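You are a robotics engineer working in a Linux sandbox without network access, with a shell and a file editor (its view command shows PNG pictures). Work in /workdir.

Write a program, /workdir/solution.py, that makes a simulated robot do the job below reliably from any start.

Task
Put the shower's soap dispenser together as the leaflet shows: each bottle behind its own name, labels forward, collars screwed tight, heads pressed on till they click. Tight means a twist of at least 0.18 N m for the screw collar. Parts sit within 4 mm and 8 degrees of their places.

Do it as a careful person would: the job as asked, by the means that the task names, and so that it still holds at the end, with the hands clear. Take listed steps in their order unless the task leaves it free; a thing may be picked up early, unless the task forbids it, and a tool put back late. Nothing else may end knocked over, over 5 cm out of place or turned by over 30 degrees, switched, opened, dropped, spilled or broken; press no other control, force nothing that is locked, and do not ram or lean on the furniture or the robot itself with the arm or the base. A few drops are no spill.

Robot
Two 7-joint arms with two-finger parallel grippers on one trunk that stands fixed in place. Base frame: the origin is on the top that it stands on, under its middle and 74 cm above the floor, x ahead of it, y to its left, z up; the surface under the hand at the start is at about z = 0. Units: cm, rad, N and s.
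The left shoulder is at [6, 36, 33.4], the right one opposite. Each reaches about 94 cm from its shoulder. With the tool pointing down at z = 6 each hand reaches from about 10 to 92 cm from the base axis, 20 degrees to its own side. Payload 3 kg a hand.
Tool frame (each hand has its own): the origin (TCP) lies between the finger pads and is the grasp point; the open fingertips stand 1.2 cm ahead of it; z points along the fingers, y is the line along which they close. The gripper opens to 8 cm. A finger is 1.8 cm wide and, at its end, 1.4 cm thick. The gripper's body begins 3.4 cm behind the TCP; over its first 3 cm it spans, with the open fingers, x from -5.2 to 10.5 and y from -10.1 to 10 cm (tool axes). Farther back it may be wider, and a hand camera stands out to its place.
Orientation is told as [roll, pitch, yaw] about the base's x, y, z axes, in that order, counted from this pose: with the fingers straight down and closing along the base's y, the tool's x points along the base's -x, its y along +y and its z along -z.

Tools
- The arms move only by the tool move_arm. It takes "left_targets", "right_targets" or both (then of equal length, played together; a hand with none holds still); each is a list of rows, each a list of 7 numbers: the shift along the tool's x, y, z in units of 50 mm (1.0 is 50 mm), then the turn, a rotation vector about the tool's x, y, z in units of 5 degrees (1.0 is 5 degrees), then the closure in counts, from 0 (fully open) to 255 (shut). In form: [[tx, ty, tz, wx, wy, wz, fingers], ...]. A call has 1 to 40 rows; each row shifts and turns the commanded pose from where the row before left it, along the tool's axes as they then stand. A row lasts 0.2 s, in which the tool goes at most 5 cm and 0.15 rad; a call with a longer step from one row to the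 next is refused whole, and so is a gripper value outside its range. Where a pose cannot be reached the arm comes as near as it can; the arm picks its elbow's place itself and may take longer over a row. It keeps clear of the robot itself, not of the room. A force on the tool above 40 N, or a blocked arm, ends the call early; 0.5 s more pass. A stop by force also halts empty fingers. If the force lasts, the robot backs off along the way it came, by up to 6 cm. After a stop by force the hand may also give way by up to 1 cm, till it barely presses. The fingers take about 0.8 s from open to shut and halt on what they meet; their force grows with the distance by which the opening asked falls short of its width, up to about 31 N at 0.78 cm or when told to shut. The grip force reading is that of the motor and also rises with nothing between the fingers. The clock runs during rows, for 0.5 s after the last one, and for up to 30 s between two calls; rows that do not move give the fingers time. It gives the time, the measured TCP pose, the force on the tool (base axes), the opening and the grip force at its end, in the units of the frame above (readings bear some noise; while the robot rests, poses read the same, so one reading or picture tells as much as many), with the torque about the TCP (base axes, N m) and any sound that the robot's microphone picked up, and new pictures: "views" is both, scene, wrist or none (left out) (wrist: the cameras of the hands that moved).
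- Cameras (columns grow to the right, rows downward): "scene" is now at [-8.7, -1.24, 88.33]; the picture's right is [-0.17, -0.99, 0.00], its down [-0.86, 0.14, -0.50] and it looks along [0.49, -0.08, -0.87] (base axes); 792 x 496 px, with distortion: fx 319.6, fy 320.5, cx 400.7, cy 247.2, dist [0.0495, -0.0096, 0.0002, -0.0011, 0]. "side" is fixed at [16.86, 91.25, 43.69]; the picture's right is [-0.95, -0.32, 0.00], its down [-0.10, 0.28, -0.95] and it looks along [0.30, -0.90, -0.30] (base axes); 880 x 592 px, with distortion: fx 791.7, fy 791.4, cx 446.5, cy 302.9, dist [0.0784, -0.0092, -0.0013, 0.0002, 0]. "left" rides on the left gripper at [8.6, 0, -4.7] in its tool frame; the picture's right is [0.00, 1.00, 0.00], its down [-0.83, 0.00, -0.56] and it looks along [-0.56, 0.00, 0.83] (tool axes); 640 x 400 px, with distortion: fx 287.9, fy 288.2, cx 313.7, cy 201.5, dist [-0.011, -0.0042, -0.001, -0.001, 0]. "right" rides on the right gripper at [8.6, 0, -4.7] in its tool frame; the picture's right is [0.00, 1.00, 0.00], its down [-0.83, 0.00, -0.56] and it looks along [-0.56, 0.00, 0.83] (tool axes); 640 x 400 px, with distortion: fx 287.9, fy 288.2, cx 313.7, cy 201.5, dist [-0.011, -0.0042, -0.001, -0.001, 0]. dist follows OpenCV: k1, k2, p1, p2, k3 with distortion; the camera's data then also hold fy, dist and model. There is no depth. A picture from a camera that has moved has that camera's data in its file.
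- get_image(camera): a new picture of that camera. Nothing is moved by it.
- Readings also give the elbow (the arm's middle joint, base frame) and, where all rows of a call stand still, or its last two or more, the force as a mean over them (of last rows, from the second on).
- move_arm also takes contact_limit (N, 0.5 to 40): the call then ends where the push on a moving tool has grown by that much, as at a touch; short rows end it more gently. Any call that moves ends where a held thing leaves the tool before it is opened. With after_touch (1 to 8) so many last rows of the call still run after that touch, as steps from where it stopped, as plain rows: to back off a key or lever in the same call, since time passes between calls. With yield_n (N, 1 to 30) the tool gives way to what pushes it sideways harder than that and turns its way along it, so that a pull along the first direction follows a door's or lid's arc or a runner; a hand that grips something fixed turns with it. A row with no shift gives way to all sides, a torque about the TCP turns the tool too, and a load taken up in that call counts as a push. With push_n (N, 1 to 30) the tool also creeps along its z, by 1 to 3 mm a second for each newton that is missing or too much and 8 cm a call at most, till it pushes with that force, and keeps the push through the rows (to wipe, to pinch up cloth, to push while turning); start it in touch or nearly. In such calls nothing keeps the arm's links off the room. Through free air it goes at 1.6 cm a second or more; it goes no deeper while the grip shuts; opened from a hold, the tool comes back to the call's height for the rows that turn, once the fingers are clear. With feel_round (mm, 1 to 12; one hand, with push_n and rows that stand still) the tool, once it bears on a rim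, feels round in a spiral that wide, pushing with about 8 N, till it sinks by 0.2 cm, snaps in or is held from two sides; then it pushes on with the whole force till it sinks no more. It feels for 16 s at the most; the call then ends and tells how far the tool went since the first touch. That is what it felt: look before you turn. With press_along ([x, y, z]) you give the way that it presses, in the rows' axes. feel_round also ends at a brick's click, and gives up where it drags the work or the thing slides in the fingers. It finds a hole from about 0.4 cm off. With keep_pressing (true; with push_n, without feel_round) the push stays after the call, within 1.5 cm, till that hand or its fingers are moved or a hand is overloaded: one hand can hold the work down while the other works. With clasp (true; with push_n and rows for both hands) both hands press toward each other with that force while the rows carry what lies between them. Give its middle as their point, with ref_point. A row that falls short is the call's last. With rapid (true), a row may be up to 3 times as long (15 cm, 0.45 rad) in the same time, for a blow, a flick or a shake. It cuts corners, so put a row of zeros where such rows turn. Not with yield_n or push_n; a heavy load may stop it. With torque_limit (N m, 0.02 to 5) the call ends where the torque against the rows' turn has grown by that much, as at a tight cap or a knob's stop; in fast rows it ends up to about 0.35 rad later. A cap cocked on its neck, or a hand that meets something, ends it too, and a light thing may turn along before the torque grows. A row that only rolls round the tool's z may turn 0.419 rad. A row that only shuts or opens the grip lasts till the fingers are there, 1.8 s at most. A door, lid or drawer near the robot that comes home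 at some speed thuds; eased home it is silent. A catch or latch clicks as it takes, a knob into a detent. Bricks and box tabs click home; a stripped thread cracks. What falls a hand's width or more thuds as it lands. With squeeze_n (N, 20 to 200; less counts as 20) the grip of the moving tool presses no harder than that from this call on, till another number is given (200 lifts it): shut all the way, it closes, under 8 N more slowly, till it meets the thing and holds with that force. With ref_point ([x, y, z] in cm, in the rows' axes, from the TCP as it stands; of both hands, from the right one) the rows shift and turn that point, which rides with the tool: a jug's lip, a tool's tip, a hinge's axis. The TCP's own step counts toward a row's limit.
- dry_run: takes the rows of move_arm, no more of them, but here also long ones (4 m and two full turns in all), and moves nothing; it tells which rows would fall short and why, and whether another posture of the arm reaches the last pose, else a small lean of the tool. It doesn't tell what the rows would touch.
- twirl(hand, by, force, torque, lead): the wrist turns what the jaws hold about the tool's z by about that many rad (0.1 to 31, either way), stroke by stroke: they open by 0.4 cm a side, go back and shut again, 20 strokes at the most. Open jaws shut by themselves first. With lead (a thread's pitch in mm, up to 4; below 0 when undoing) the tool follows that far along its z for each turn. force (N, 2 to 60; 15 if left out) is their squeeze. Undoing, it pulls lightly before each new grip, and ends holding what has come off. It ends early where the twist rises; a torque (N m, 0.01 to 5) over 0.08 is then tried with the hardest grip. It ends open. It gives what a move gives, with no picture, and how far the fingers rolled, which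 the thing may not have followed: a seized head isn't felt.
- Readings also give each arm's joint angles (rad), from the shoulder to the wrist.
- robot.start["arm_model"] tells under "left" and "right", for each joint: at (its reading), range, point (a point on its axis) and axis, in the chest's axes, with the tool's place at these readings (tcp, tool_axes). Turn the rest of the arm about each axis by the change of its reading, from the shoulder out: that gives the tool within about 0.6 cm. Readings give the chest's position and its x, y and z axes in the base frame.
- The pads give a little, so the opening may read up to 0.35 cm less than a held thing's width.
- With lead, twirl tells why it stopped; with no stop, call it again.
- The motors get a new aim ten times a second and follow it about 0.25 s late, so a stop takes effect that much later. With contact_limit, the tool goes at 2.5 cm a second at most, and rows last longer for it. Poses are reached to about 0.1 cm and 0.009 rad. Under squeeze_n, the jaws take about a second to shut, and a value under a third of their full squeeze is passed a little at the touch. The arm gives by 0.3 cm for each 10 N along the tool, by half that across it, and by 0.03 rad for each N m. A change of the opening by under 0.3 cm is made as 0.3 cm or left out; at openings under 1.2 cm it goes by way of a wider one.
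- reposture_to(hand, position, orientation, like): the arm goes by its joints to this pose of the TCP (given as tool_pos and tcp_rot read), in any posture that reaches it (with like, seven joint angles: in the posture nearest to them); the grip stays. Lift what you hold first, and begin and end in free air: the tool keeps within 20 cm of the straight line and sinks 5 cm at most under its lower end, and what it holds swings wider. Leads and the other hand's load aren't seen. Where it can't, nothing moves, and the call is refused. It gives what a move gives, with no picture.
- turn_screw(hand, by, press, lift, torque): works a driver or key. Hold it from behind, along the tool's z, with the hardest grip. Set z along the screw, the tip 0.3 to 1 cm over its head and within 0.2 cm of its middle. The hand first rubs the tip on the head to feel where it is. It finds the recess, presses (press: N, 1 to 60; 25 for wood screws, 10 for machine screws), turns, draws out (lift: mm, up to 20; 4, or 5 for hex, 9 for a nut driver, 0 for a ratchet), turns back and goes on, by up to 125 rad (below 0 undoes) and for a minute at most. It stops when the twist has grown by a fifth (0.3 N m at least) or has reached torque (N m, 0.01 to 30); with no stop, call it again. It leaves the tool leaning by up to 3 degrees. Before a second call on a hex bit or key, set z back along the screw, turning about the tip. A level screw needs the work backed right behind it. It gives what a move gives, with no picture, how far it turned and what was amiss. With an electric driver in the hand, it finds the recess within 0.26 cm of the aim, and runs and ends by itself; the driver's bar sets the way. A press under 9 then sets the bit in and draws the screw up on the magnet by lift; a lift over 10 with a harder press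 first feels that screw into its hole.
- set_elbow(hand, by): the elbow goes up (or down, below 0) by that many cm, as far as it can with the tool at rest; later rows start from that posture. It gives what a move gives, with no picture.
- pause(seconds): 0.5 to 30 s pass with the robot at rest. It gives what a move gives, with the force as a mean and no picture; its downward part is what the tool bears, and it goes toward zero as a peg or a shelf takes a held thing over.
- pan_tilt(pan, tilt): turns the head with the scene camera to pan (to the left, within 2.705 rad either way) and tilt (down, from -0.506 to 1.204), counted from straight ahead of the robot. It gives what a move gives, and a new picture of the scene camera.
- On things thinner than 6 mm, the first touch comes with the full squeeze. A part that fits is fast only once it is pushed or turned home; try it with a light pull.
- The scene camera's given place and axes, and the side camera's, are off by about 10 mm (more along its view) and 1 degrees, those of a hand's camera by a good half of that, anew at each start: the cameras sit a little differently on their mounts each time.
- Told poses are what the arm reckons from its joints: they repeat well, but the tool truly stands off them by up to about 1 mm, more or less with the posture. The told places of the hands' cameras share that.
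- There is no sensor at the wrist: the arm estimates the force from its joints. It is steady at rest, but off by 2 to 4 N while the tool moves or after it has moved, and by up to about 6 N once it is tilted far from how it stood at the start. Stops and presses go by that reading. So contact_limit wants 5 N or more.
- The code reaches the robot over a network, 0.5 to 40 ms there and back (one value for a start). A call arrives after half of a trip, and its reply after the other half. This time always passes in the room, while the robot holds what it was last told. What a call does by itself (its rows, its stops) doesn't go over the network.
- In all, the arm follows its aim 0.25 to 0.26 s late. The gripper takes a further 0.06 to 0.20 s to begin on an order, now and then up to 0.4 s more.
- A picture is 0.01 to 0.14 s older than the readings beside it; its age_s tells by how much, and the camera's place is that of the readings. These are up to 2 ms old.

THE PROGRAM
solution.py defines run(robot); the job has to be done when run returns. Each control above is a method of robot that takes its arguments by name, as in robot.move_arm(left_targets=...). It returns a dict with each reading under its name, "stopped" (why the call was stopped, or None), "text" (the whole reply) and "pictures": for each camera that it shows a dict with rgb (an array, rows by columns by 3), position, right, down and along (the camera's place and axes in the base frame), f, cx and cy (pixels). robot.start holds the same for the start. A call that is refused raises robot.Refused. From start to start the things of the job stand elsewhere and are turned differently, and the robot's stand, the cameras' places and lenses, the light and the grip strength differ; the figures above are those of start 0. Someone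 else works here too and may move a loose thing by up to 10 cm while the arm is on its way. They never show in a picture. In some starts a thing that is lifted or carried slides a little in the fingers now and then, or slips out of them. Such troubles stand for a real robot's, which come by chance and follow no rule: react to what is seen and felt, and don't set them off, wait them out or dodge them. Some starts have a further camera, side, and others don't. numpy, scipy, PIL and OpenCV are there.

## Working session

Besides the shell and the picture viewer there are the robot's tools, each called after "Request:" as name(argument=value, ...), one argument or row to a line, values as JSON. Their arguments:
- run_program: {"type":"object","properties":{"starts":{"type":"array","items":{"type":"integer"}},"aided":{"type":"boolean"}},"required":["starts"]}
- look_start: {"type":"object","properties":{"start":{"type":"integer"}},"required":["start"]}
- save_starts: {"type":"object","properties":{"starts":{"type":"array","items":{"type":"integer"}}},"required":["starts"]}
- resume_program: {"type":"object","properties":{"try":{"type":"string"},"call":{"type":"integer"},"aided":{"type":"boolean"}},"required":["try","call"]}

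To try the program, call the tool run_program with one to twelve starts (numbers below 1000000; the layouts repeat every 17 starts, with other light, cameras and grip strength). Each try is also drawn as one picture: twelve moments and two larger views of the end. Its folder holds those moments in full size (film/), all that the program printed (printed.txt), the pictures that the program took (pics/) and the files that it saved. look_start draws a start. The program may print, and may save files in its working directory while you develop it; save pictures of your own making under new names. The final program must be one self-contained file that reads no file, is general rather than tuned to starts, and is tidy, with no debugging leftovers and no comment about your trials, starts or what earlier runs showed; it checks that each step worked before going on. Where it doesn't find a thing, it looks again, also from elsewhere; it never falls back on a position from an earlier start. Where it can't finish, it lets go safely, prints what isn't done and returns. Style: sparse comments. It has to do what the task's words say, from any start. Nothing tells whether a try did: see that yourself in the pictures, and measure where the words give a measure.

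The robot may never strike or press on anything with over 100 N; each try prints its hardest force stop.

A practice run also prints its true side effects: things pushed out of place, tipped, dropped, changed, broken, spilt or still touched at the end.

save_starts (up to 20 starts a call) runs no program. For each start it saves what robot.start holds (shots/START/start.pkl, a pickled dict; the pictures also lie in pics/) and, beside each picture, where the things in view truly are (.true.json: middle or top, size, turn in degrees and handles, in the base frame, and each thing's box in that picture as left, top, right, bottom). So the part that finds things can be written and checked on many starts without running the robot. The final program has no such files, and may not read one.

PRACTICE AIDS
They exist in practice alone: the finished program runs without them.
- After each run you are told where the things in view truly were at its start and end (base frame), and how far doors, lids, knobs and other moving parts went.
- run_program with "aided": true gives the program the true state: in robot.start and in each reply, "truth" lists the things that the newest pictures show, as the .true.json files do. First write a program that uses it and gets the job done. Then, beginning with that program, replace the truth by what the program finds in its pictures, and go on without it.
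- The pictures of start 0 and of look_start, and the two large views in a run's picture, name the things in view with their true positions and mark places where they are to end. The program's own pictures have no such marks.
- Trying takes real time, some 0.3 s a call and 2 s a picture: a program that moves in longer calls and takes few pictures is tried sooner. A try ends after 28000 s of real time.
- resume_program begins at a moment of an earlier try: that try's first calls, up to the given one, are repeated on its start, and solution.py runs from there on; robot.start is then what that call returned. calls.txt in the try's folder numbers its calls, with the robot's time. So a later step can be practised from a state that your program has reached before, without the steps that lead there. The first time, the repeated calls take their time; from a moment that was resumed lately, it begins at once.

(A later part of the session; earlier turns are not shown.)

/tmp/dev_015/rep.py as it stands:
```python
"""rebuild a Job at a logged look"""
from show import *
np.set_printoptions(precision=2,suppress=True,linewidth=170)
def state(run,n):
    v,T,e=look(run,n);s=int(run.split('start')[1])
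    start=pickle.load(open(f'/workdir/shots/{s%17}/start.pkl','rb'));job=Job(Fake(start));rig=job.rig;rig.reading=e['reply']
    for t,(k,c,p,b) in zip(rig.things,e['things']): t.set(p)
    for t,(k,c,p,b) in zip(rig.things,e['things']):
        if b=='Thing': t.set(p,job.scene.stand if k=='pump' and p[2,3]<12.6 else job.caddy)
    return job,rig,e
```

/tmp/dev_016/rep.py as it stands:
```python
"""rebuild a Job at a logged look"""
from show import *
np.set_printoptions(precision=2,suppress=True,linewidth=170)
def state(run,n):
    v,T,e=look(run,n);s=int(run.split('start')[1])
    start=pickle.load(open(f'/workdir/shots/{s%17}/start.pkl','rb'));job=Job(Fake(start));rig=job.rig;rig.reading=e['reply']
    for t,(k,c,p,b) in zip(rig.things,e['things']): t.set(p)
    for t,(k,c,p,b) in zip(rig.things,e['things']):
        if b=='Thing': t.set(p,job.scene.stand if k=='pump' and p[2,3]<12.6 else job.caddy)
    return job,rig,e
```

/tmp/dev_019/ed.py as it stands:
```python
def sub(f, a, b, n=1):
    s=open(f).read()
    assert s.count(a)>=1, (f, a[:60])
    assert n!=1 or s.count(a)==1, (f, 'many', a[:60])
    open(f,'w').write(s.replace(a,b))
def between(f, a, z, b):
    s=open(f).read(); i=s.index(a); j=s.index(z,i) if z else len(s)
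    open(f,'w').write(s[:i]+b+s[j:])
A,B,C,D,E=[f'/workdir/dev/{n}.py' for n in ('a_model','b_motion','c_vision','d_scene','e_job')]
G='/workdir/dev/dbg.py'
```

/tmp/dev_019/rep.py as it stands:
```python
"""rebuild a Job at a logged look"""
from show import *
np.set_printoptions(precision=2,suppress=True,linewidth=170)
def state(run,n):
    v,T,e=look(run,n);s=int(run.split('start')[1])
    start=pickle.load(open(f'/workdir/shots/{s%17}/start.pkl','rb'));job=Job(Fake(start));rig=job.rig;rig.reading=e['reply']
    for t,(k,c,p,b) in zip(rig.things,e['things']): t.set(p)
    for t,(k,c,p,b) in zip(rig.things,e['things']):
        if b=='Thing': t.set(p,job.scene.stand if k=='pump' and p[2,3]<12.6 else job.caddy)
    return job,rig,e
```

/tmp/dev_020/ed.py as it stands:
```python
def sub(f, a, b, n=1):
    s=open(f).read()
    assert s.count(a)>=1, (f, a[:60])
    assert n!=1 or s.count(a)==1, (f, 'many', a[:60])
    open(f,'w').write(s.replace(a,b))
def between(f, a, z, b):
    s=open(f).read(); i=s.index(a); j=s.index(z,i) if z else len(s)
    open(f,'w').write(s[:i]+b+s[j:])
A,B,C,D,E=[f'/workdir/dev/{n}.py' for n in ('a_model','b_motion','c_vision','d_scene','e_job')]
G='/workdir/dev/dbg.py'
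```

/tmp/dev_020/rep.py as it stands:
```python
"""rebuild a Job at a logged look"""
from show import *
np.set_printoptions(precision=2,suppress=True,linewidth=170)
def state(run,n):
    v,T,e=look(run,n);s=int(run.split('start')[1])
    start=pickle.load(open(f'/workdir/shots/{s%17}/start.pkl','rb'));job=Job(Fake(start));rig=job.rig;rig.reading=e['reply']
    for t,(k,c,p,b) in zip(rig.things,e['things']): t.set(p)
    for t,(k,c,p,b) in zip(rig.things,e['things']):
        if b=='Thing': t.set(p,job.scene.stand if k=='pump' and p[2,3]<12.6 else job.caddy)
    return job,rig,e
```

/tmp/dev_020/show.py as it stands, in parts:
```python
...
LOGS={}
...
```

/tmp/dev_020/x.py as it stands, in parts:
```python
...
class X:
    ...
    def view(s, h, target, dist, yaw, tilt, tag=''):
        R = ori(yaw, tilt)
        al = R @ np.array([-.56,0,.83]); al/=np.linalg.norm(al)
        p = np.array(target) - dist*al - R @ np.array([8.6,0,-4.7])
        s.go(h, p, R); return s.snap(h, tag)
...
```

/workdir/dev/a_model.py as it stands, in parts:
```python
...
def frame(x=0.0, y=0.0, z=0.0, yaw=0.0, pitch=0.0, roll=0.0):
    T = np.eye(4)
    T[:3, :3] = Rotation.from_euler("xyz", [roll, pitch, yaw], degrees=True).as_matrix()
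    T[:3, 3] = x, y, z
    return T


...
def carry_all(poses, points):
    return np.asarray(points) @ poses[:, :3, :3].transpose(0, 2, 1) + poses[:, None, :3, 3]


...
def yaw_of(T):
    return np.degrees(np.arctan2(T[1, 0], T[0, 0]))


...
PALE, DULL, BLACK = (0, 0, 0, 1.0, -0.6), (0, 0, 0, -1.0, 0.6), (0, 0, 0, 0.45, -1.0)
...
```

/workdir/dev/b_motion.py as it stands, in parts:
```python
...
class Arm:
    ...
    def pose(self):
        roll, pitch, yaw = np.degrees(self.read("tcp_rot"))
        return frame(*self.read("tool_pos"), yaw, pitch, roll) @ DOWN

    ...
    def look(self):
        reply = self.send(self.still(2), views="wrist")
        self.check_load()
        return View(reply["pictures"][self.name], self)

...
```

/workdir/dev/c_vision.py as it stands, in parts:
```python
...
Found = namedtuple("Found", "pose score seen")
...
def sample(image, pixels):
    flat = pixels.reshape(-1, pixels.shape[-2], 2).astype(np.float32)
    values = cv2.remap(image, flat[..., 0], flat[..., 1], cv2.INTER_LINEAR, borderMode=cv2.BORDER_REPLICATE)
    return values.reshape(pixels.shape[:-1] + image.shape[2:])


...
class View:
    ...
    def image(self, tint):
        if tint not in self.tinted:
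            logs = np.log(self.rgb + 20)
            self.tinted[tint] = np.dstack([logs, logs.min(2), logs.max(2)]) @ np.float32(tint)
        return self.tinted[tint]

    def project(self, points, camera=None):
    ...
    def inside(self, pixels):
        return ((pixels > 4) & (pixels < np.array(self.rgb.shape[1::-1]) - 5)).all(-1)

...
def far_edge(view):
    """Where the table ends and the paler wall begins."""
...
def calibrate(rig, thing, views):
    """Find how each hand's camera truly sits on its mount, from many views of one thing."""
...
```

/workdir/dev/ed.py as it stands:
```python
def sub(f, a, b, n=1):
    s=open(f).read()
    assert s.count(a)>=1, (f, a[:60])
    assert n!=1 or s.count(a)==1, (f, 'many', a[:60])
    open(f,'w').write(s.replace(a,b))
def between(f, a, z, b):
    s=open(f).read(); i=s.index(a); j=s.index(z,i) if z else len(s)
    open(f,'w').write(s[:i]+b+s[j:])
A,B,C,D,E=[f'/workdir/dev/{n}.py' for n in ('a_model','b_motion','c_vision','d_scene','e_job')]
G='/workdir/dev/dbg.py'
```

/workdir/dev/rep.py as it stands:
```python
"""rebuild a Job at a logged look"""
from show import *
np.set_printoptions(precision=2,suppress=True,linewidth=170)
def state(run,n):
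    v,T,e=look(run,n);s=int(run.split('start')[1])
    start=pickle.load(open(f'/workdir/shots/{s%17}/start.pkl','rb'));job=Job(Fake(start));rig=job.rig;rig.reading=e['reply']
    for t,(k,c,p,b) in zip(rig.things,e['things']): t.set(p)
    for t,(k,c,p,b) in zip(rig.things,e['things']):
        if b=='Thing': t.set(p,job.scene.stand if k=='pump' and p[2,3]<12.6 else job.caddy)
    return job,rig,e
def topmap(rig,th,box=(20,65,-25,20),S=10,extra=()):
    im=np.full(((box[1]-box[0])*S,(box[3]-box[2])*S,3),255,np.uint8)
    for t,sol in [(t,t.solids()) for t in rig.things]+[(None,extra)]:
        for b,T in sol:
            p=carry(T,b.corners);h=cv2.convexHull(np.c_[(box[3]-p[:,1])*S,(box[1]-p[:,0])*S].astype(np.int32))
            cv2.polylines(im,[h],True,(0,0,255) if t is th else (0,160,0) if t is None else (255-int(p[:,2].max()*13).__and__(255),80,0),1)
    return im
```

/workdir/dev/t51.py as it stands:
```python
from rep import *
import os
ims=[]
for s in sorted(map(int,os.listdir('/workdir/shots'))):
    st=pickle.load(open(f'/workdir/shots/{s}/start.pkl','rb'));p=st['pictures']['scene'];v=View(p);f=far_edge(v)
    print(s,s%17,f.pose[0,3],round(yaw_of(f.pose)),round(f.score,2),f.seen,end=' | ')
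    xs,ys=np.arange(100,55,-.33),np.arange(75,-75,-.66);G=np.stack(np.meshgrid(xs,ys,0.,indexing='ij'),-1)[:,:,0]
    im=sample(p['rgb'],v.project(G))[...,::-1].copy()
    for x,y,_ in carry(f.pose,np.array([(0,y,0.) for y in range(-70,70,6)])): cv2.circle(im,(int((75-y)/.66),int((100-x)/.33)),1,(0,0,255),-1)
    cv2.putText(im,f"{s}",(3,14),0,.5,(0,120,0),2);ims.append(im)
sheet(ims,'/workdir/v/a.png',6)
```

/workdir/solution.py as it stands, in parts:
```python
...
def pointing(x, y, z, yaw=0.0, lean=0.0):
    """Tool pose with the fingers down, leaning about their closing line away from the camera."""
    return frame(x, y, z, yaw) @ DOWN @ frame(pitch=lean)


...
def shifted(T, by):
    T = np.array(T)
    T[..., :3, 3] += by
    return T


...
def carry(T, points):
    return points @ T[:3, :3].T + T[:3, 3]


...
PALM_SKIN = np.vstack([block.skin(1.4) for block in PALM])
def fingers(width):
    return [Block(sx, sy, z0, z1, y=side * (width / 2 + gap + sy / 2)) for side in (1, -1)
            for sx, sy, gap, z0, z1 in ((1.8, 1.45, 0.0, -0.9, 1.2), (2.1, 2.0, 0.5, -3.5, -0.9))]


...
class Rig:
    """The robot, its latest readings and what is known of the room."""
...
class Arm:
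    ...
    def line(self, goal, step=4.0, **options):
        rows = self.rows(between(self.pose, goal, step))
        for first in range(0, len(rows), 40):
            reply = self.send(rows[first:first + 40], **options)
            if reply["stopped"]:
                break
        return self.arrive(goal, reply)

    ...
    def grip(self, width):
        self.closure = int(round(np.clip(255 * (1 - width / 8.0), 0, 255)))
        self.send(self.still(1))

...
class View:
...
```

View /workdir/v/a.png

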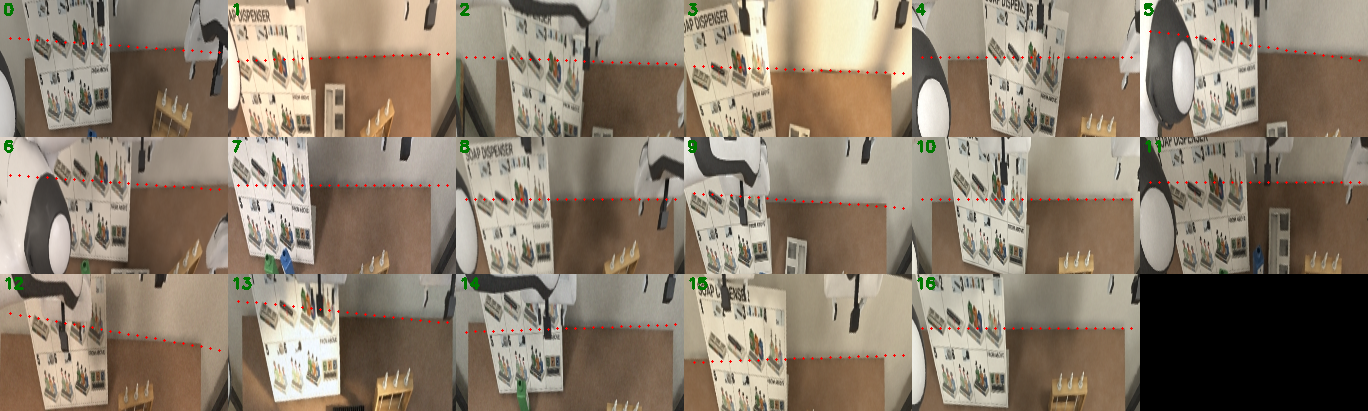

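```bash
cd /workdir/dev && cat > /tmp/e10.py <<'EOF'
import sys; sys.path.insert(0,'/workdir/dev')
from ed import *
between(C,"def far_edge(","def calibrate(",'''def far_edge(view):
    """Where the table ends and the paler wall begins."""
    poses = np.array([frame(x, yaw=yaw) for x in np.arange(62, 110, 0.5) for yaw in np.arange(-6, 6.1, 0.5)])
    lines = [view.project(carry_all(poses, [(x, y, 0.0) for y in range(-56, 57, 2)])) for x in (-5, -2.5, -0.7, 0.7, 2.5, 5)]
    levels = np.array([sample(view.image(PALE), line) for line in lines])
    steps = np.maximum(levels[3:].min(0) - levels[:3].max(0), 0) * view.inside(lines[3])
    scores = np.tanh(steps / 0.25).mean(1)
    return Found(poses[scores.argmax()], scores.max(), np.count_nonzero(steps[scores.argmax()]))


''')
EOF
python /tmp/e10.py; python t51.py
```

```text
0 0 83.0 2 0.36 30 | 1 1 81.5 0 0.6 47 | 2 2 79.5 -1 0.38 32 | 3 3 76.5 0 0.52 41 | 4 4 80.5 0 0.42 35 | 5 5 83.0 -1 0.4 27 | 6 6 82.5 2 0.33 26 | 7 7 84.0 0 0.52 41 | 8 8 79.5 0 0.47 37 | 9 9 78.5 0 0.56 40 | 10 10 79.5 0 0.48 34 | 11 11 85.0 0 0.47 41 | 12 12 78.5 -1 0.45 32 | 13 13 86.0 0 0.42 30 | 14 14 83.0 -1 0.43 32 | 15 15 72.5 0 0.46 32 | 16 16 82.0 0 0.49 36 | 
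```

View /workdir/v/a.png

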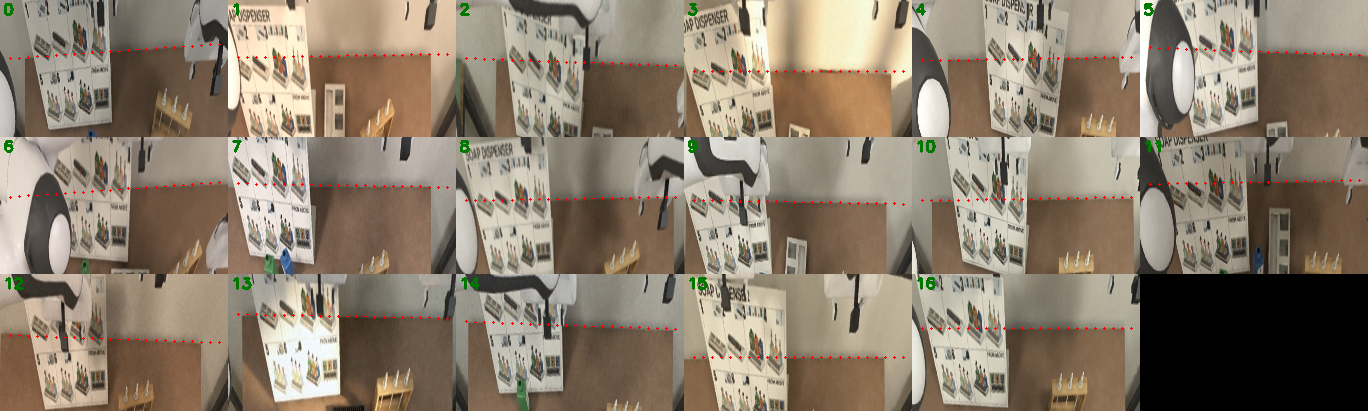

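```bash
cd /workdir && cat dev/[a-d]_*.py > solution.py && cat >> solution.py <<'EOF'

def run(robot):
    rig=Rig(robot);f=far_edge(View(robot.start['pictures']['scene']));out=[]
    for arm,y in zip(rig.arms,(30,-30)):
        arm.line(pointing(45,y,45));arm.grip(0);arm.line(pointing(58,y,45,0,70));
        arm.line(shifted(arm.pose,(36,0,0)),1.0,contact_limit=6.0)
        tip=carry(arm.pose,np.vstack([PALM_SKIN]+[b.corners for b in fingers(0.)]))[:,0].max()
        out.append((round(tip,1),str(rig.reading['stopped'])[-30:],round(carry(f.pose,np.array([0.,y,0]))[0],1)));arm.line(shifted(arm.pose,(-10,0,0)))
    print(out)
EOF
```

```text
(no output)
```

Request:
run_program(
  starts=[15,32,3,13],
  aided=true,
)

```text
start 15: the program ran to its end; ended at 17 s after 10 calls; force stops 0; side effects: none; picture: runs/025_start15/film.png
truly, at the start (base frame, cm): dispenser caddy middle [30.6, 11.7, 1.8], turned 110.0 degrees; drip tray middle [14.7, 10.9, 1.1], turned -84.0 degrees; green dispenser bottle middle [23.0, 45.1, 6.1], turned 46.0 degrees; dip pump middle [43.3, -8.7, 8.8], turned -106.0 degrees; orange dispenser bottle middle [26.5, 31.5, 6.1], turned -105.0 degrees; dip pump middle [41.6, -14.5, 8.8], turned -106.0 degrees; blue dispenser bottle middle [37.5, 33.5, 6.1], turned 116.0 degrees; dip pump middle [40.0, -20.2, 8.8], turned -106.0 degrees; screw collar middle [29.5, -12.5, 1.0], turned 95.0 degrees; pump head middle [24.3, -5.1, 1.1], turned -87.0 degrees; screw collar middle [30.4, -19.2, 1.0], turned 67.0 degrees; pump head middle [4.6, -11.3, 1.1], turned -86.0 degrees; screw collar middle [27.2, -24.8, 1.0], turned 90.0 degrees; pump head middle [8.5, -22.1, 1.1], turned -119.0 degrees; leaflet middle [58.8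, 26.4, 13.3], turned -94.0 degrees; pump stand middle [41.6, -14.5, 6.1], turned -106.0 degrees
truly, at the end (base frame, cm): dispenser caddy middle [30.6, 11.7, 1.8], turned 110.0 degrees; drip tray middle [14.7, 10.9, 1.1], turned -84.0 degrees; green dispenser bottle middle [23.0, 45.1, 6.1], turned 46.0 degrees; dip pump middle [43.3, -8.7, 8.8], turned -106.0 degrees; orange dispenser bottle middle [26.5, 31.5, 6.1], turned -105.0 degrees; dip pump middle [41.6, -14.5, 8.8], turned -106.0 degrees; blue dispenser bottle middle [37.5, 33.5, 6.1], turned 116.0 degrees; dip pump middle [40.0, -20.2, 8.8], turned -106.0 degrees; screw collar middle [29.5, -12.5, 1.0], turned 95.0 degrees; pump head middle [24.3, -5.1, 1.1], turned -87.0 degrees; screw collar middle [30.4, -19.2, 1.0], turned 67.0 degrees; pump head middle [4.6, -11.3, 1.1], turned -86.0 degrees; screw collar middle [27.2, -24.8, 1.0], turned 90.0 degrees; pump head middle [8.5, -22.1, 1.1], turned -119.0 degrees; leaflet middle [58.8, 26.4, 13.3], turned -94.0 degrees; pump stand middle [41.6, -14.5, 6.1], turned -106.0 degrees
[(np.float64(63.6), 'd pose is now the measured one', np.float64(72.5)), (np.float64(63.6), 'd pose is now the measured one', np.float64(72.5))]

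start 32: the program ran to its end; ended at 15 s after 10 calls; force stops 0; side effects: none; picture: runs/025_start32/film.png
truly, at the start (base frame, cm): dispenser caddy middle [30.6, 11.7, 1.8], turned 110.0 degrees; drip tray middle [14.7, 10.9, 1.1], turned -84.0 degrees; green dispenser bottle middle [23.0, 45.1, 6.1], turned 46.0 degrees; dip pump middle [43.3, -8.7, 8.8], turned -106.0 degrees; orange dispenser bottle middle [26.5, 31.5, 6.1], turned -105.0 degrees; dip pump middle [41.6, -14.5, 8.8], turned -106.0 degrees; blue dispenser bottle middle [37.5, 33.5, 6.1], turned 116.0 degrees; dip pump middle [40.0, -20.2, 8.8], turned -106.0 degrees; screw collar middle [29.5, -12.5, 1.0], turned 95.0 degrees; pump head middle [24.3, -5.1, 1.1], turned -87.0 degrees; screw collar middle [30.4, -19.2, 1.0], turned 67.0 degrees; pump head middle [4.6, -11.3, 1.1], turned -86.0 degrees; screw collar middle [27.2, -24.8, 1.0], turned 90.0 degrees; pump head middle [8.5, -22.1, 1.1], turned -119.0 degrees; leaflet middle [58.8, 26.4, 13.3], turned -94.0 degrees; pump stand middle [41.6, -14.5, 6.1], turned -106.0 degrees
truly, at the end (base frame, cm): dispenser caddy middle [30.6, 11.7, 1.8], turned 110.0 degrees; drip tray middle [14.7, 10.9, 1.1], turned -84.0 degrees; green dispenser bottle middle [23.0, 45.1, 6.1], turned 46.0 degrees; dip pump middle [43.3, -8.7, 8.8], turned -106.0 degrees; orange dispenser bottle middle [26.5, 31.5, 6.1], turned -105.0 degrees; dip pump middle [41.6, -14.5, 8.8], turned -106.0 degrees; blue dispenser bottle middle [37.5, 33.5, 6.1], turned 116.0 degrees; dip pump middle [40.0, -20.2, 8.8], turned -106.0 degrees; screw collar middle [29.5, -12.5, 1.0], turned 95.0 degrees; pump head middle [24.3, -5.1, 1.1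], turned -87.0 degrees; screw collar middle [30.4, -19.2, 1.0], turned 67.0 degrees; pump head middle [4.6, -11.3, 1.1], turned -86.0 degrees; screw collar middle [27.2, -24.8, 1.0], turned 90.0 degrees; pump head middle [8.5, -22.1, 1.1], turned -119.0 degrees; leaflet middle [58.8, 26.4, 13.3], turned -94.0 degrees; pump stand middle [41.6, -14.5, 6.1], turned -106.0 degrees
[(np.float64(63.6), 'd pose is now the measured one', np.float64(68.8)), (np.float64(63.6), 'd pose is now the measured one', np.float64(68.2))]

start 3: the program ran to its end; ended at 17 s after 10 calls; force stops 1, the hardest at 50 N; side effects: none; picture: runs/025_start3/film.png
truly, at the start (base frame, cm): dispenser caddy middle [44.6, 0.2, 1.8], turned -9.0 degrees; drip tray middle [15.7, 8.3, 1.1], turned -133.0 degrees; green dispenser bottle middle [38.8, 35.8, 6.1], turned -146.0 degrees; dip pump middle [41.1, -13.8, 8.8], turned -90.0 degrees; orange dispenser bottle middle [31.1, 25.2, 6.1], turned -65.0 degrees; dip pump middle [41.1, -19.8, 8.8], turned -90.0 degrees; blue dispenser bottle middle [42.4, 23.7, 6.1], turned -84.0 degrees; dip pump middle [41.1, -25.8, 8.8], turned -90.0 degrees; screw collar middle [26.9, -3.7, 1.0], turned 87.0 degrees; pump head middle [16.8, -4.8, 1.1], turned -70.0 degrees; screw collar middle [27.0, -11.4, 1.0], turned 87.0 degrees; pump head middle [13.5, -13.5, 1.1], turned -105.0 degrees; screw collar middle [28.8, -24.9, 1.0], turned 61.0 degrees; pump head middle [11.7, -18.2, 1.1], turned -87.0 degrees; leaflet middle [60.3, 35.9, 13.3], turned -82.0 degrees; pump stand middle [41.1, -19.8, 6.1], turned -90.0 degrees
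truly, at the end (base frame, cm): dispenser caddy middle [44.6, 0.2, 1.8], turned -9.0 degrees; drip tray middle [15.7, 8.3, 1.1], turned -133.0 degrees; green dispenser bottle middle [38.8, 35.8, 6.1], turned -146.0 degrees; dip pump middle [41.1, -13.8, 8.8], turned -90.0 degrees; orange dispenser bottle middle [31.1, 25.2, 6.1], turned -65.0 degrees; dip pump middle [41.1, -19.8, 8.8], turned -90.0 degrees; blue dispenser bottle middle [42.4, 23.7, 6.1], turned -84.0 degrees; dip pump middle [41.1, -25.8, 8.8], turned -90.0 degrees; screw collar middle [26.9, -3.7, 1.0], turned 87.0 degrees; pump head middle [16.8, -4.8, 1.1], turned -70.0 degrees; screw collar middle [27.0, -11.4, 1.0], turned 87.0 degrees; pump head middle [13.5, -13.5, 1.1], turned -105.0 degrees; screw collar middle [28.8, -24.9, 1.0], turned 61.0 degrees; pump head middle [11.7, -18.2, 1.1], turned -87.0 degrees; leaflet middle [60.3, 35.9, 13.3], turned -82.0 degrees; pump stand middle [41.1, -19.8, 6.1], turned -90.0 degrees
[(np.float64(67.2), 'd pose is now the measured one', np.float64(76.5)), (np.float64(66.0), 'd pose is now the measured one', np.float64(76.5))]

start 13: the program ran to its end; ended at 17 s after 10 calls; force stops 0; side effects: none; picture: runs/025_start13/film.png
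truly, at the start (base frame, cm): dispenser caddy middle [32.4, -1.8, 1.8], turned 124.0 degrees; drip tray middle [50.7, -5.2, 1.1], turned -88.0 degrees; green dispenser bottle middle [30.0, 30.4, 6.1], turned -71.0 degrees; dip pump middle [51.1, -24.7, 8.8], turned -85.0 degrees; orange dispenser bottle middle [30.7, 18.1, 6.1], turned -126.0 degrees; dip pump middle [51.6, -30.7, 8.8], turned -85.0 degrees; blue dispenser bottle middle [40.2, 17.2, 6.1], turned -43.0 degrees; dip pump middle [52.2, -36.7, 8.8], turned -85.0 degrees; screw collar middle [35.4, -22.1, 1.0], turned 118.0 degrees; pump head middle [26.8, -25.1, 1.1], turned -106.0 degrees; screw collar middle [42.7, -26.0, 1.0], turned 80.0 degrees; pump head middle [20.5, -29.7, 1.1], turned -91.0 degrees; screw collar middle [36.8, -31.8, 1.0], turned -73.0 degrees; pump head middle [23.3, -35.6, 1.1], turned -67.0 degrees; leaflet middle [65.8, 21.6, 13.3], turned -86.0 degrees; pump stand middle [51.6, -30.7, 6.1], turned -85.0 degrees
truly, at the end (base frame, cm): dispenser caddy middle [32.4, -1.8, 1.8], turned 124.0 degrees; drip tray middle [50.7, -5.2, 1.1], turned -88.0 degrees; green dispenser bottle middle [30.0, 30.4, 6.1], turned -71.0 degrees; dip pump middle [51.1, -24.7, 8.8], turned -85.0 degrees; orange dispenser bottle middle [30.7, 18.1, 6.1], turned -126.0 degrees; dip pump middle [51.6, -30.7, 8.8], turned -85.0 degrees; blue dispenser bottle middle [40.2, 17.2, 6.1], turned -43.0 degrees; dip pump middle [52.2, -36.7, 8.8], turned -85.0 degrees; screw collar middle [35.4, -22.1, 1.0], turned 118.0 degrees; pump head middle [26.8, -25.1, 1.1], turned -106.0 degrees; screw collar middle [42.7, -26.0, 1.0], turned 80.0 degrees; pump head middle [20.5, -29.7, 1.1], turned -91.0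 degrees; screw collar middle [36.8, -31.8, 1.0], turned -73.0 degrees; pump head middle [23.3, -35.6, 1.1], turned -67.0 degrees; pump stand middle [51.6, -30.7, 6.1], turned -85.0 degrees; leaflet middle [65.8, 21.6, 13.3], turned -86.0 degrees
[(np.float64(69.7), 'None', np.float64(86.3)), (np.float64(69.8), 'None', np.float64(85.7))]
```

```bash
cd /workdir && cat dev/[a-d]_*.py > solution.py && cat >> solution.py <<'EOF'

def run(robot):
    rig=Rig(robot);f=far_edge(View(robot.start['pictures']['scene']));out=[]
    for arm,y in zip(rig.arms,(30,-30)):
        arm.line(pointing(42,y,45));arm.grip(0);arm.line(pointing(60,y,45,0,-70));
        arm.line(shifted(arm.pose,(32,0,0)),1.0,contact_limit=6.0)
        tip=carry(arm.pose,np.vstack([PALM_SKIN]+[b.corners for b in fingers(0.)]))[:,0].max()
        out.append((float(round(tip,1)),str(rig.reading['stopped'])[:40],float(round(carry(f.pose,np.array([0.,y,0]))[0],1))));arm.line(shifted(arm.pose,(-15,0,0)))
    print(out)
EOF
```

```text
(no output)
```

Request:
run_program(
  starts=[15,3,13],
  aided=true,
)

```text
start 15: the program ran to its end; ended at 28 s after 10 calls; force stops 1, the hardest at 40 N; side effects: none; picture: runs/026_start15/film.png
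truly, at the start (base frame, cm): dispenser caddy middle [30.6, 11.7, 1.8], turned 110.0 degrees; drip tray middle [14.7, 10.9, 1.1], turned -84.0 degrees; green dispenser bottle middle [23.0, 45.1, 6.1], turned 46.0 degrees; dip pump middle [43.3, -8.7, 8.8], turned -106.0 degrees; orange dispenser bottle middle [26.5, 31.5, 6.1], turned -105.0 degrees; dip pump middle [41.6, -14.5, 8.8], turned -106.0 degrees; blue dispenser bottle middle [37.5, 33.5, 6.1], turned 116.0 degrees; dip pump middle [40.0, -20.2, 8.8], turned -106.0 degrees; screw collar middle [29.5, -12.5, 1.0], turned 95.0 degrees; pump head middle [24.3, -5.1, 1.1], turned -87.0 degrees; screw collar middle [30.4, -19.2, 1.0], turned 67.0 degrees; pump head middle [4.6, -11.3, 1.1], turned -86.0 degrees; screw collar middle [27.2, -24.8, 1.0], turned 90.0 degrees; pump head middle [8.5, -22.1, 1.1], turned -119.0 degrees; leaflet middle [58.8, 26.4, 13.3], turned -94.0 degrees; pump stand middle [41.6, -14.5, 6.1], turned -106.0 degrees
truly, at the end (base frame, cm): dispenser caddy middle [30.6, 11.7, 1.8], turned 110.0 degrees; drip tray middle [14.7, 10.9, 1.1], turned -84.0 degrees; green dispenser bottle middle [23.0, 45.1, 6.1], turned 46.0 degrees; dip pump middle [43.3, -8.7, 8.8], turned -106.0 degrees; orange dispenser bottle middle [26.5, 31.5, 6.1], turned -105.0 degrees; dip pump middle [41.6, -14.5, 8.8], turned -106.0 degrees; blue dispenser bottle middle [37.5, 33.5, 6.1], turned 116.0 degrees; dip pump middle [40.0, -20.2, 8.8], turned -106.0 degrees; screw collar middle [29.5, -12.5, 1.0], turned 95.0 degrees; pump head middle [24.3, -5.1, 1.1], turned -87.0 degrees; screw collar middle [30.4, -19.2, 1.0], turned 67.0 degrees; pump head middle [4.6, -11.3, 1.1], turned -86.0 degrees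; screw collar middle [27.2, -24.8, 1.0], turned 90.0 degrees; pump head middle [8.5, -22.1, 1.1], turned -119.0 degrees; leaflet middle [58.8, 26.4, 13.3], turned -94.0 degrees
[(74.9, 'stopped in row 15 (left hand): the force', 72.5), (75.0, 'stopped in row 15 (right hand): the forc', 72.5)]

start 3: the program ran to its end; ended at 32 s after 10 calls; force stops 0; side effects: none; picture: runs/026_start3/film.png
truly, at the start (base frame, cm): dispenser caddy middle [44.6, 0.2, 1.8], turned -9.0 degrees; drip tray middle [15.7, 8.3, 1.1], turned -133.0 degrees; green dispenser bottle middle [38.8, 35.8, 6.1], turned -146.0 degrees; dip pump middle [41.1, -13.8, 8.8], turned -90.0 degrees; orange dispenser bottle middle [31.1, 25.2, 6.1], turned -65.0 degrees; dip pump middle [41.1, -19.8, 8.8], turned -90.0 degrees; blue dispenser bottle middle [42.4, 23.7, 6.1], turned -84.0 degrees; dip pump middle [41.1, -25.8, 8.8], turned -90.0 degrees; screw collar middle [26.9, -3.7, 1.0], turned 87.0 degrees; pump head middle [16.8, -4.8, 1.1], turned -70.0 degrees; screw collar middle [27.0, -11.4, 1.0], turned 87.0 degrees; pump head middle [13.5, -13.5, 1.1], turned -105.0 degrees; screw collar middle [28.8, -24.9, 1.0], turned 61.0 degrees; pump head middle [11.7, -18.2, 1.1], turned -87.0 degrees; leaflet middle [60.3, 35.9, 13.3], turned -82.0 degrees; pump stand middle [41.1, -19.8, 6.1], turned -90.0 degrees
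truly, at the end (base frame, cm): dispenser caddy middle [44.6, 0.2, 1.8], turned -9.0 degrees; drip tray middle [15.7, 8.3, 1.1], turned -133.0 degrees; green dispenser bottle middle [38.8, 35.8, 6.1], turned -146.0 degrees; dip pump middle [41.1, -13.8, 8.8], turned -90.0 degrees; orange dispenser bottle middle [31.1, 25.2, 6.1], turned -65.0 degrees; dip pump middle [41.1, -19.8, 8.8], turned -90.0 degrees; blue dispenser bottle middle [42.4, 23.7, 6.1], turned -84.0 degrees; dip pump middle [41.1, -25.8, 8.8], turned -90.0 degrees; screw collar middle [26.9, -3.7, 1.0], turned 87.0 degrees; pump head middle [16.8, -4.8, 1.1], turned -70.0 degrees; screw collar middle [27.0, -11.4, 1.0], turned 87.0 degrees; pump head middle [13.5, -13.5, 1.1], turned -105.0 degrees; screw collar middle [28.8, -24.9, 1.0], turned 61.0 degrees; pump head middle [11.7, -18.2, 1.1], turned -87.0 degrees; leaflet middle [60.3, 35.9, 13.3], turned -82.0 degrees
[(80.0, 'stopped in row 20 (left hand): the force', 76.5), (80.0, 'stopped in row 20 (right hand): the forc', 76.5)]

start 13: the program ran to its end; ended at 36 s after 10 calls; force stops 2, the hardest at 40 N; side effects: none; picture: runs/026_start13/film.png
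truly, at the start (base frame, cm): dispenser caddy middle [32.4, -1.8, 1.8], turned 124.0 degrees; drip tray middle [50.7, -5.2, 1.1], turned -88.0 degrees; green dispenser bottle middle [30.0, 30.4, 6.1], turned -71.0 degrees; dip pump middle [51.1, -24.7, 8.8], turned -85.0 degrees; orange dispenser bottle middle [30.7, 18.1, 6.1], turned -126.0 degrees; dip pump middle [51.6, -30.7, 8.8], turned -85.0 degrees; blue dispenser bottle middle [40.2, 17.2, 6.1], turned -43.0 degrees; dip pump middle [52.2, -36.7, 8.8], turned -85.0 degrees; screw collar middle [35.4, -22.1, 1.0], turned 118.0 degrees; pump head middle [26.8, -25.1, 1.1], turned -106.0 degrees; screw collar middle [42.7, -26.0, 1.0], turned 80.0 degrees; pump head middle [20.5, -29.7, 1.1], turned -91.0 degrees; screw collar middle [36.8, -31.8, 1.0], turned -73.0 degrees; pump head middle [23.3, -35.6, 1.1], turned -67.0 degrees; leaflet middle [65.8, 21.6, 13.3], turned -86.0 degrees; pump stand middle [51.6, -30.7, 6.1], turned -85.0 degrees
truly, at the end (base frame, cm): dispenser caddy middle [32.4, -1.8, 1.8], turned 124.0 degrees; drip tray middle [50.7, -5.2, 1.1], turned -88.0 degrees; green dispenser bottle middle [30.0, 30.4, 6.1], turned -71.0 degrees; dip pump middle [51.1, -24.7, 8.8], turned -85.0 degrees; orange dispenser bottle middle [30.7, 18.1, 6.1], turned -126.0 degrees; dip pump middle [51.6, -30.7, 8.8], turned -85.0 degrees; blue dispenser bottle middle [40.2, 17.2, 6.1], turned -43.0 degrees; dip pump middle [52.2, -36.7, 8.8], turned -85.0 degrees; screw collar middle [35.4, -22.1, 1.0], turned 118.0 degrees; pump head middle [26.8, -25.1, 1.1], turned -106.0 degrees; screw collar middle [42.7, -26.0, 1.0], turned 80.0 degrees; pump head middle [20.5, -29.7, 1.1], turned -91.0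 degrees; screw collar middle [36.8, -31.8, 1.0], turned -73.0 degrees; pump head middle [23.3, -35.6, 1.1], turned -67.0 degrees; leaflet middle [65.8, 21.6, 13.3], turned -86.0 degrees; pump stand middle [51.6, -30.7, 6.1], turned -85.0 degrees
[(85.0, 'stopped in row 26 (left hand): the force', 86.3), (85.0, 'stopped in row 25 (right hand): the forc', 85.7)]
```

```bash
cd /workdir/dev && cat > t52.py <<'EOF'
from rep import *
for d in sorted(glob.glob('/workdir/runs/024_*')+glob.glob('/workdir/runs/020_*')+glob.glob('/workdir/runs/019_*'),key=lambda d:int(d.split('start')[1])%17):
    run=d.split('/')[-1];look(run,0);L=LOGS[run];out=[]
    for n in range(10):
        v,T,e=look(run,n);v.arm.fix=[x for x in L[:20] if x['hand']==e['hand']][-1]['fix'];f=far_edge(v)
        if f.score>.1: out.append(f"{n}:{f.pose[0,3]}/{yaw_of(f.pose):.1f}/{f.score:.2f}")
    print(run,int(run.split('start')[1])%17,*out);del LOGS[run]
EOF
python t52.py
```

```text
024_start17 0 1:62.0/6.0/0.11 4:62.0/6.0/0.12 5:62.0/6.0/0.16 7:62.0/6.0/0.10 8:62.5/6.0/0.14
024_start1 1 4:82.5/1.0/0.31 5:82.5/-1.5/0.21 7:82.5/1.0/0.30 8:82.5/-1.0/0.26 9:82.5/-0.5/0.11
020_start1 1 4:82.5/0.5/0.32 5:82.5/-1.5/0.21 7:82.5/0.5/0.30 8:82.5/0.5/0.26 9:82.5/-0.5/0.11
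019_start2 2 1:75.5/-1.0/0.14 4:82.5/0.0/0.35 5:82.5/0.5/0.25 7:82.0/0.5/0.37 8:82.5/0.5/0.31
020_start3 3 1:78.0/2.5/0.25 3:79.0/0.0/0.46 5:77.5/1.0/0.17 6:78.0/-0.5/0.17 8:77.5/-1.0/0.18 9:77.5/-2.0/0.16
024_start21 4 1:74.5/3.5/0.10 5:67.5/-6.0/0.14 8:67.0/-5.5/0.15 9:62.0/-4.0/0.10
020_start4 4 5:67.0/-5.0/0.14 8:67.5/-4.5/0.13 9:62.5/-6.0/0.11
019_start5 5 4:82.5/0.5/0.28 5:83.0/-1.5/0.26 7:82.0/1.0/0.29 8:83.0/-0.5/0.27
024_start6 6 1:67.0/-1.5/0.11 3:62.0/4.5/0.11 5:72.0/-0.5/0.14 8:72.5/0.0/0.11
024_start24 7 1:64.5/5.5/0.10
020_start7 7
019_start8 8 1:79.0/5.5/0.12 6:83.0/0.0/0.16 9:81.5/2.0/0.21
020_start9 9 5:82.5/0.5/0.28 6:82.5/-1.0/0.24 8:83.0/0.0/0.27 9:82.5/-1.0/0.25
020_start10 10 1:63.5/-6.0/0.10 4:83.0/-1.0/0.16 7:82.0/1.0/0.18 8:68.5/4.5/0.12
024_start11 11 1:76.0/6.0/0.13 4:83.0/-1.0/0.33 5:83.0/-1.5/0.29 6:83.5/-3.0/0.14 7:83.0/0.0/0.34 8:83.0/-1.0/0.30 9:83.5/-4.0/0.13
020_start12 12 1:62.0/6.0/0.11
019_start13 13
020_start14 14 1:62.0/4.0/0.20 3:62.0/5.0/0.18 4:62.0/3.5/0.21 5:62.0/3.0/0.20 7:62.0/4.0/0.20 8:62.0/5.5/0.17
024_start15 15 1:74.0/-2.0/0.17 3:73.0/0.0/0.33 4:62.0/-5.0/0.11 9:62.0/0.0/0.10
024_start16 16 1:63.5/-3.5/0.10 4:82.5/2.5/0.11 6:82.5/-4.0/0.11 7:82.5/-1.5/0.12 9:82.5/-0.5/0.12
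```

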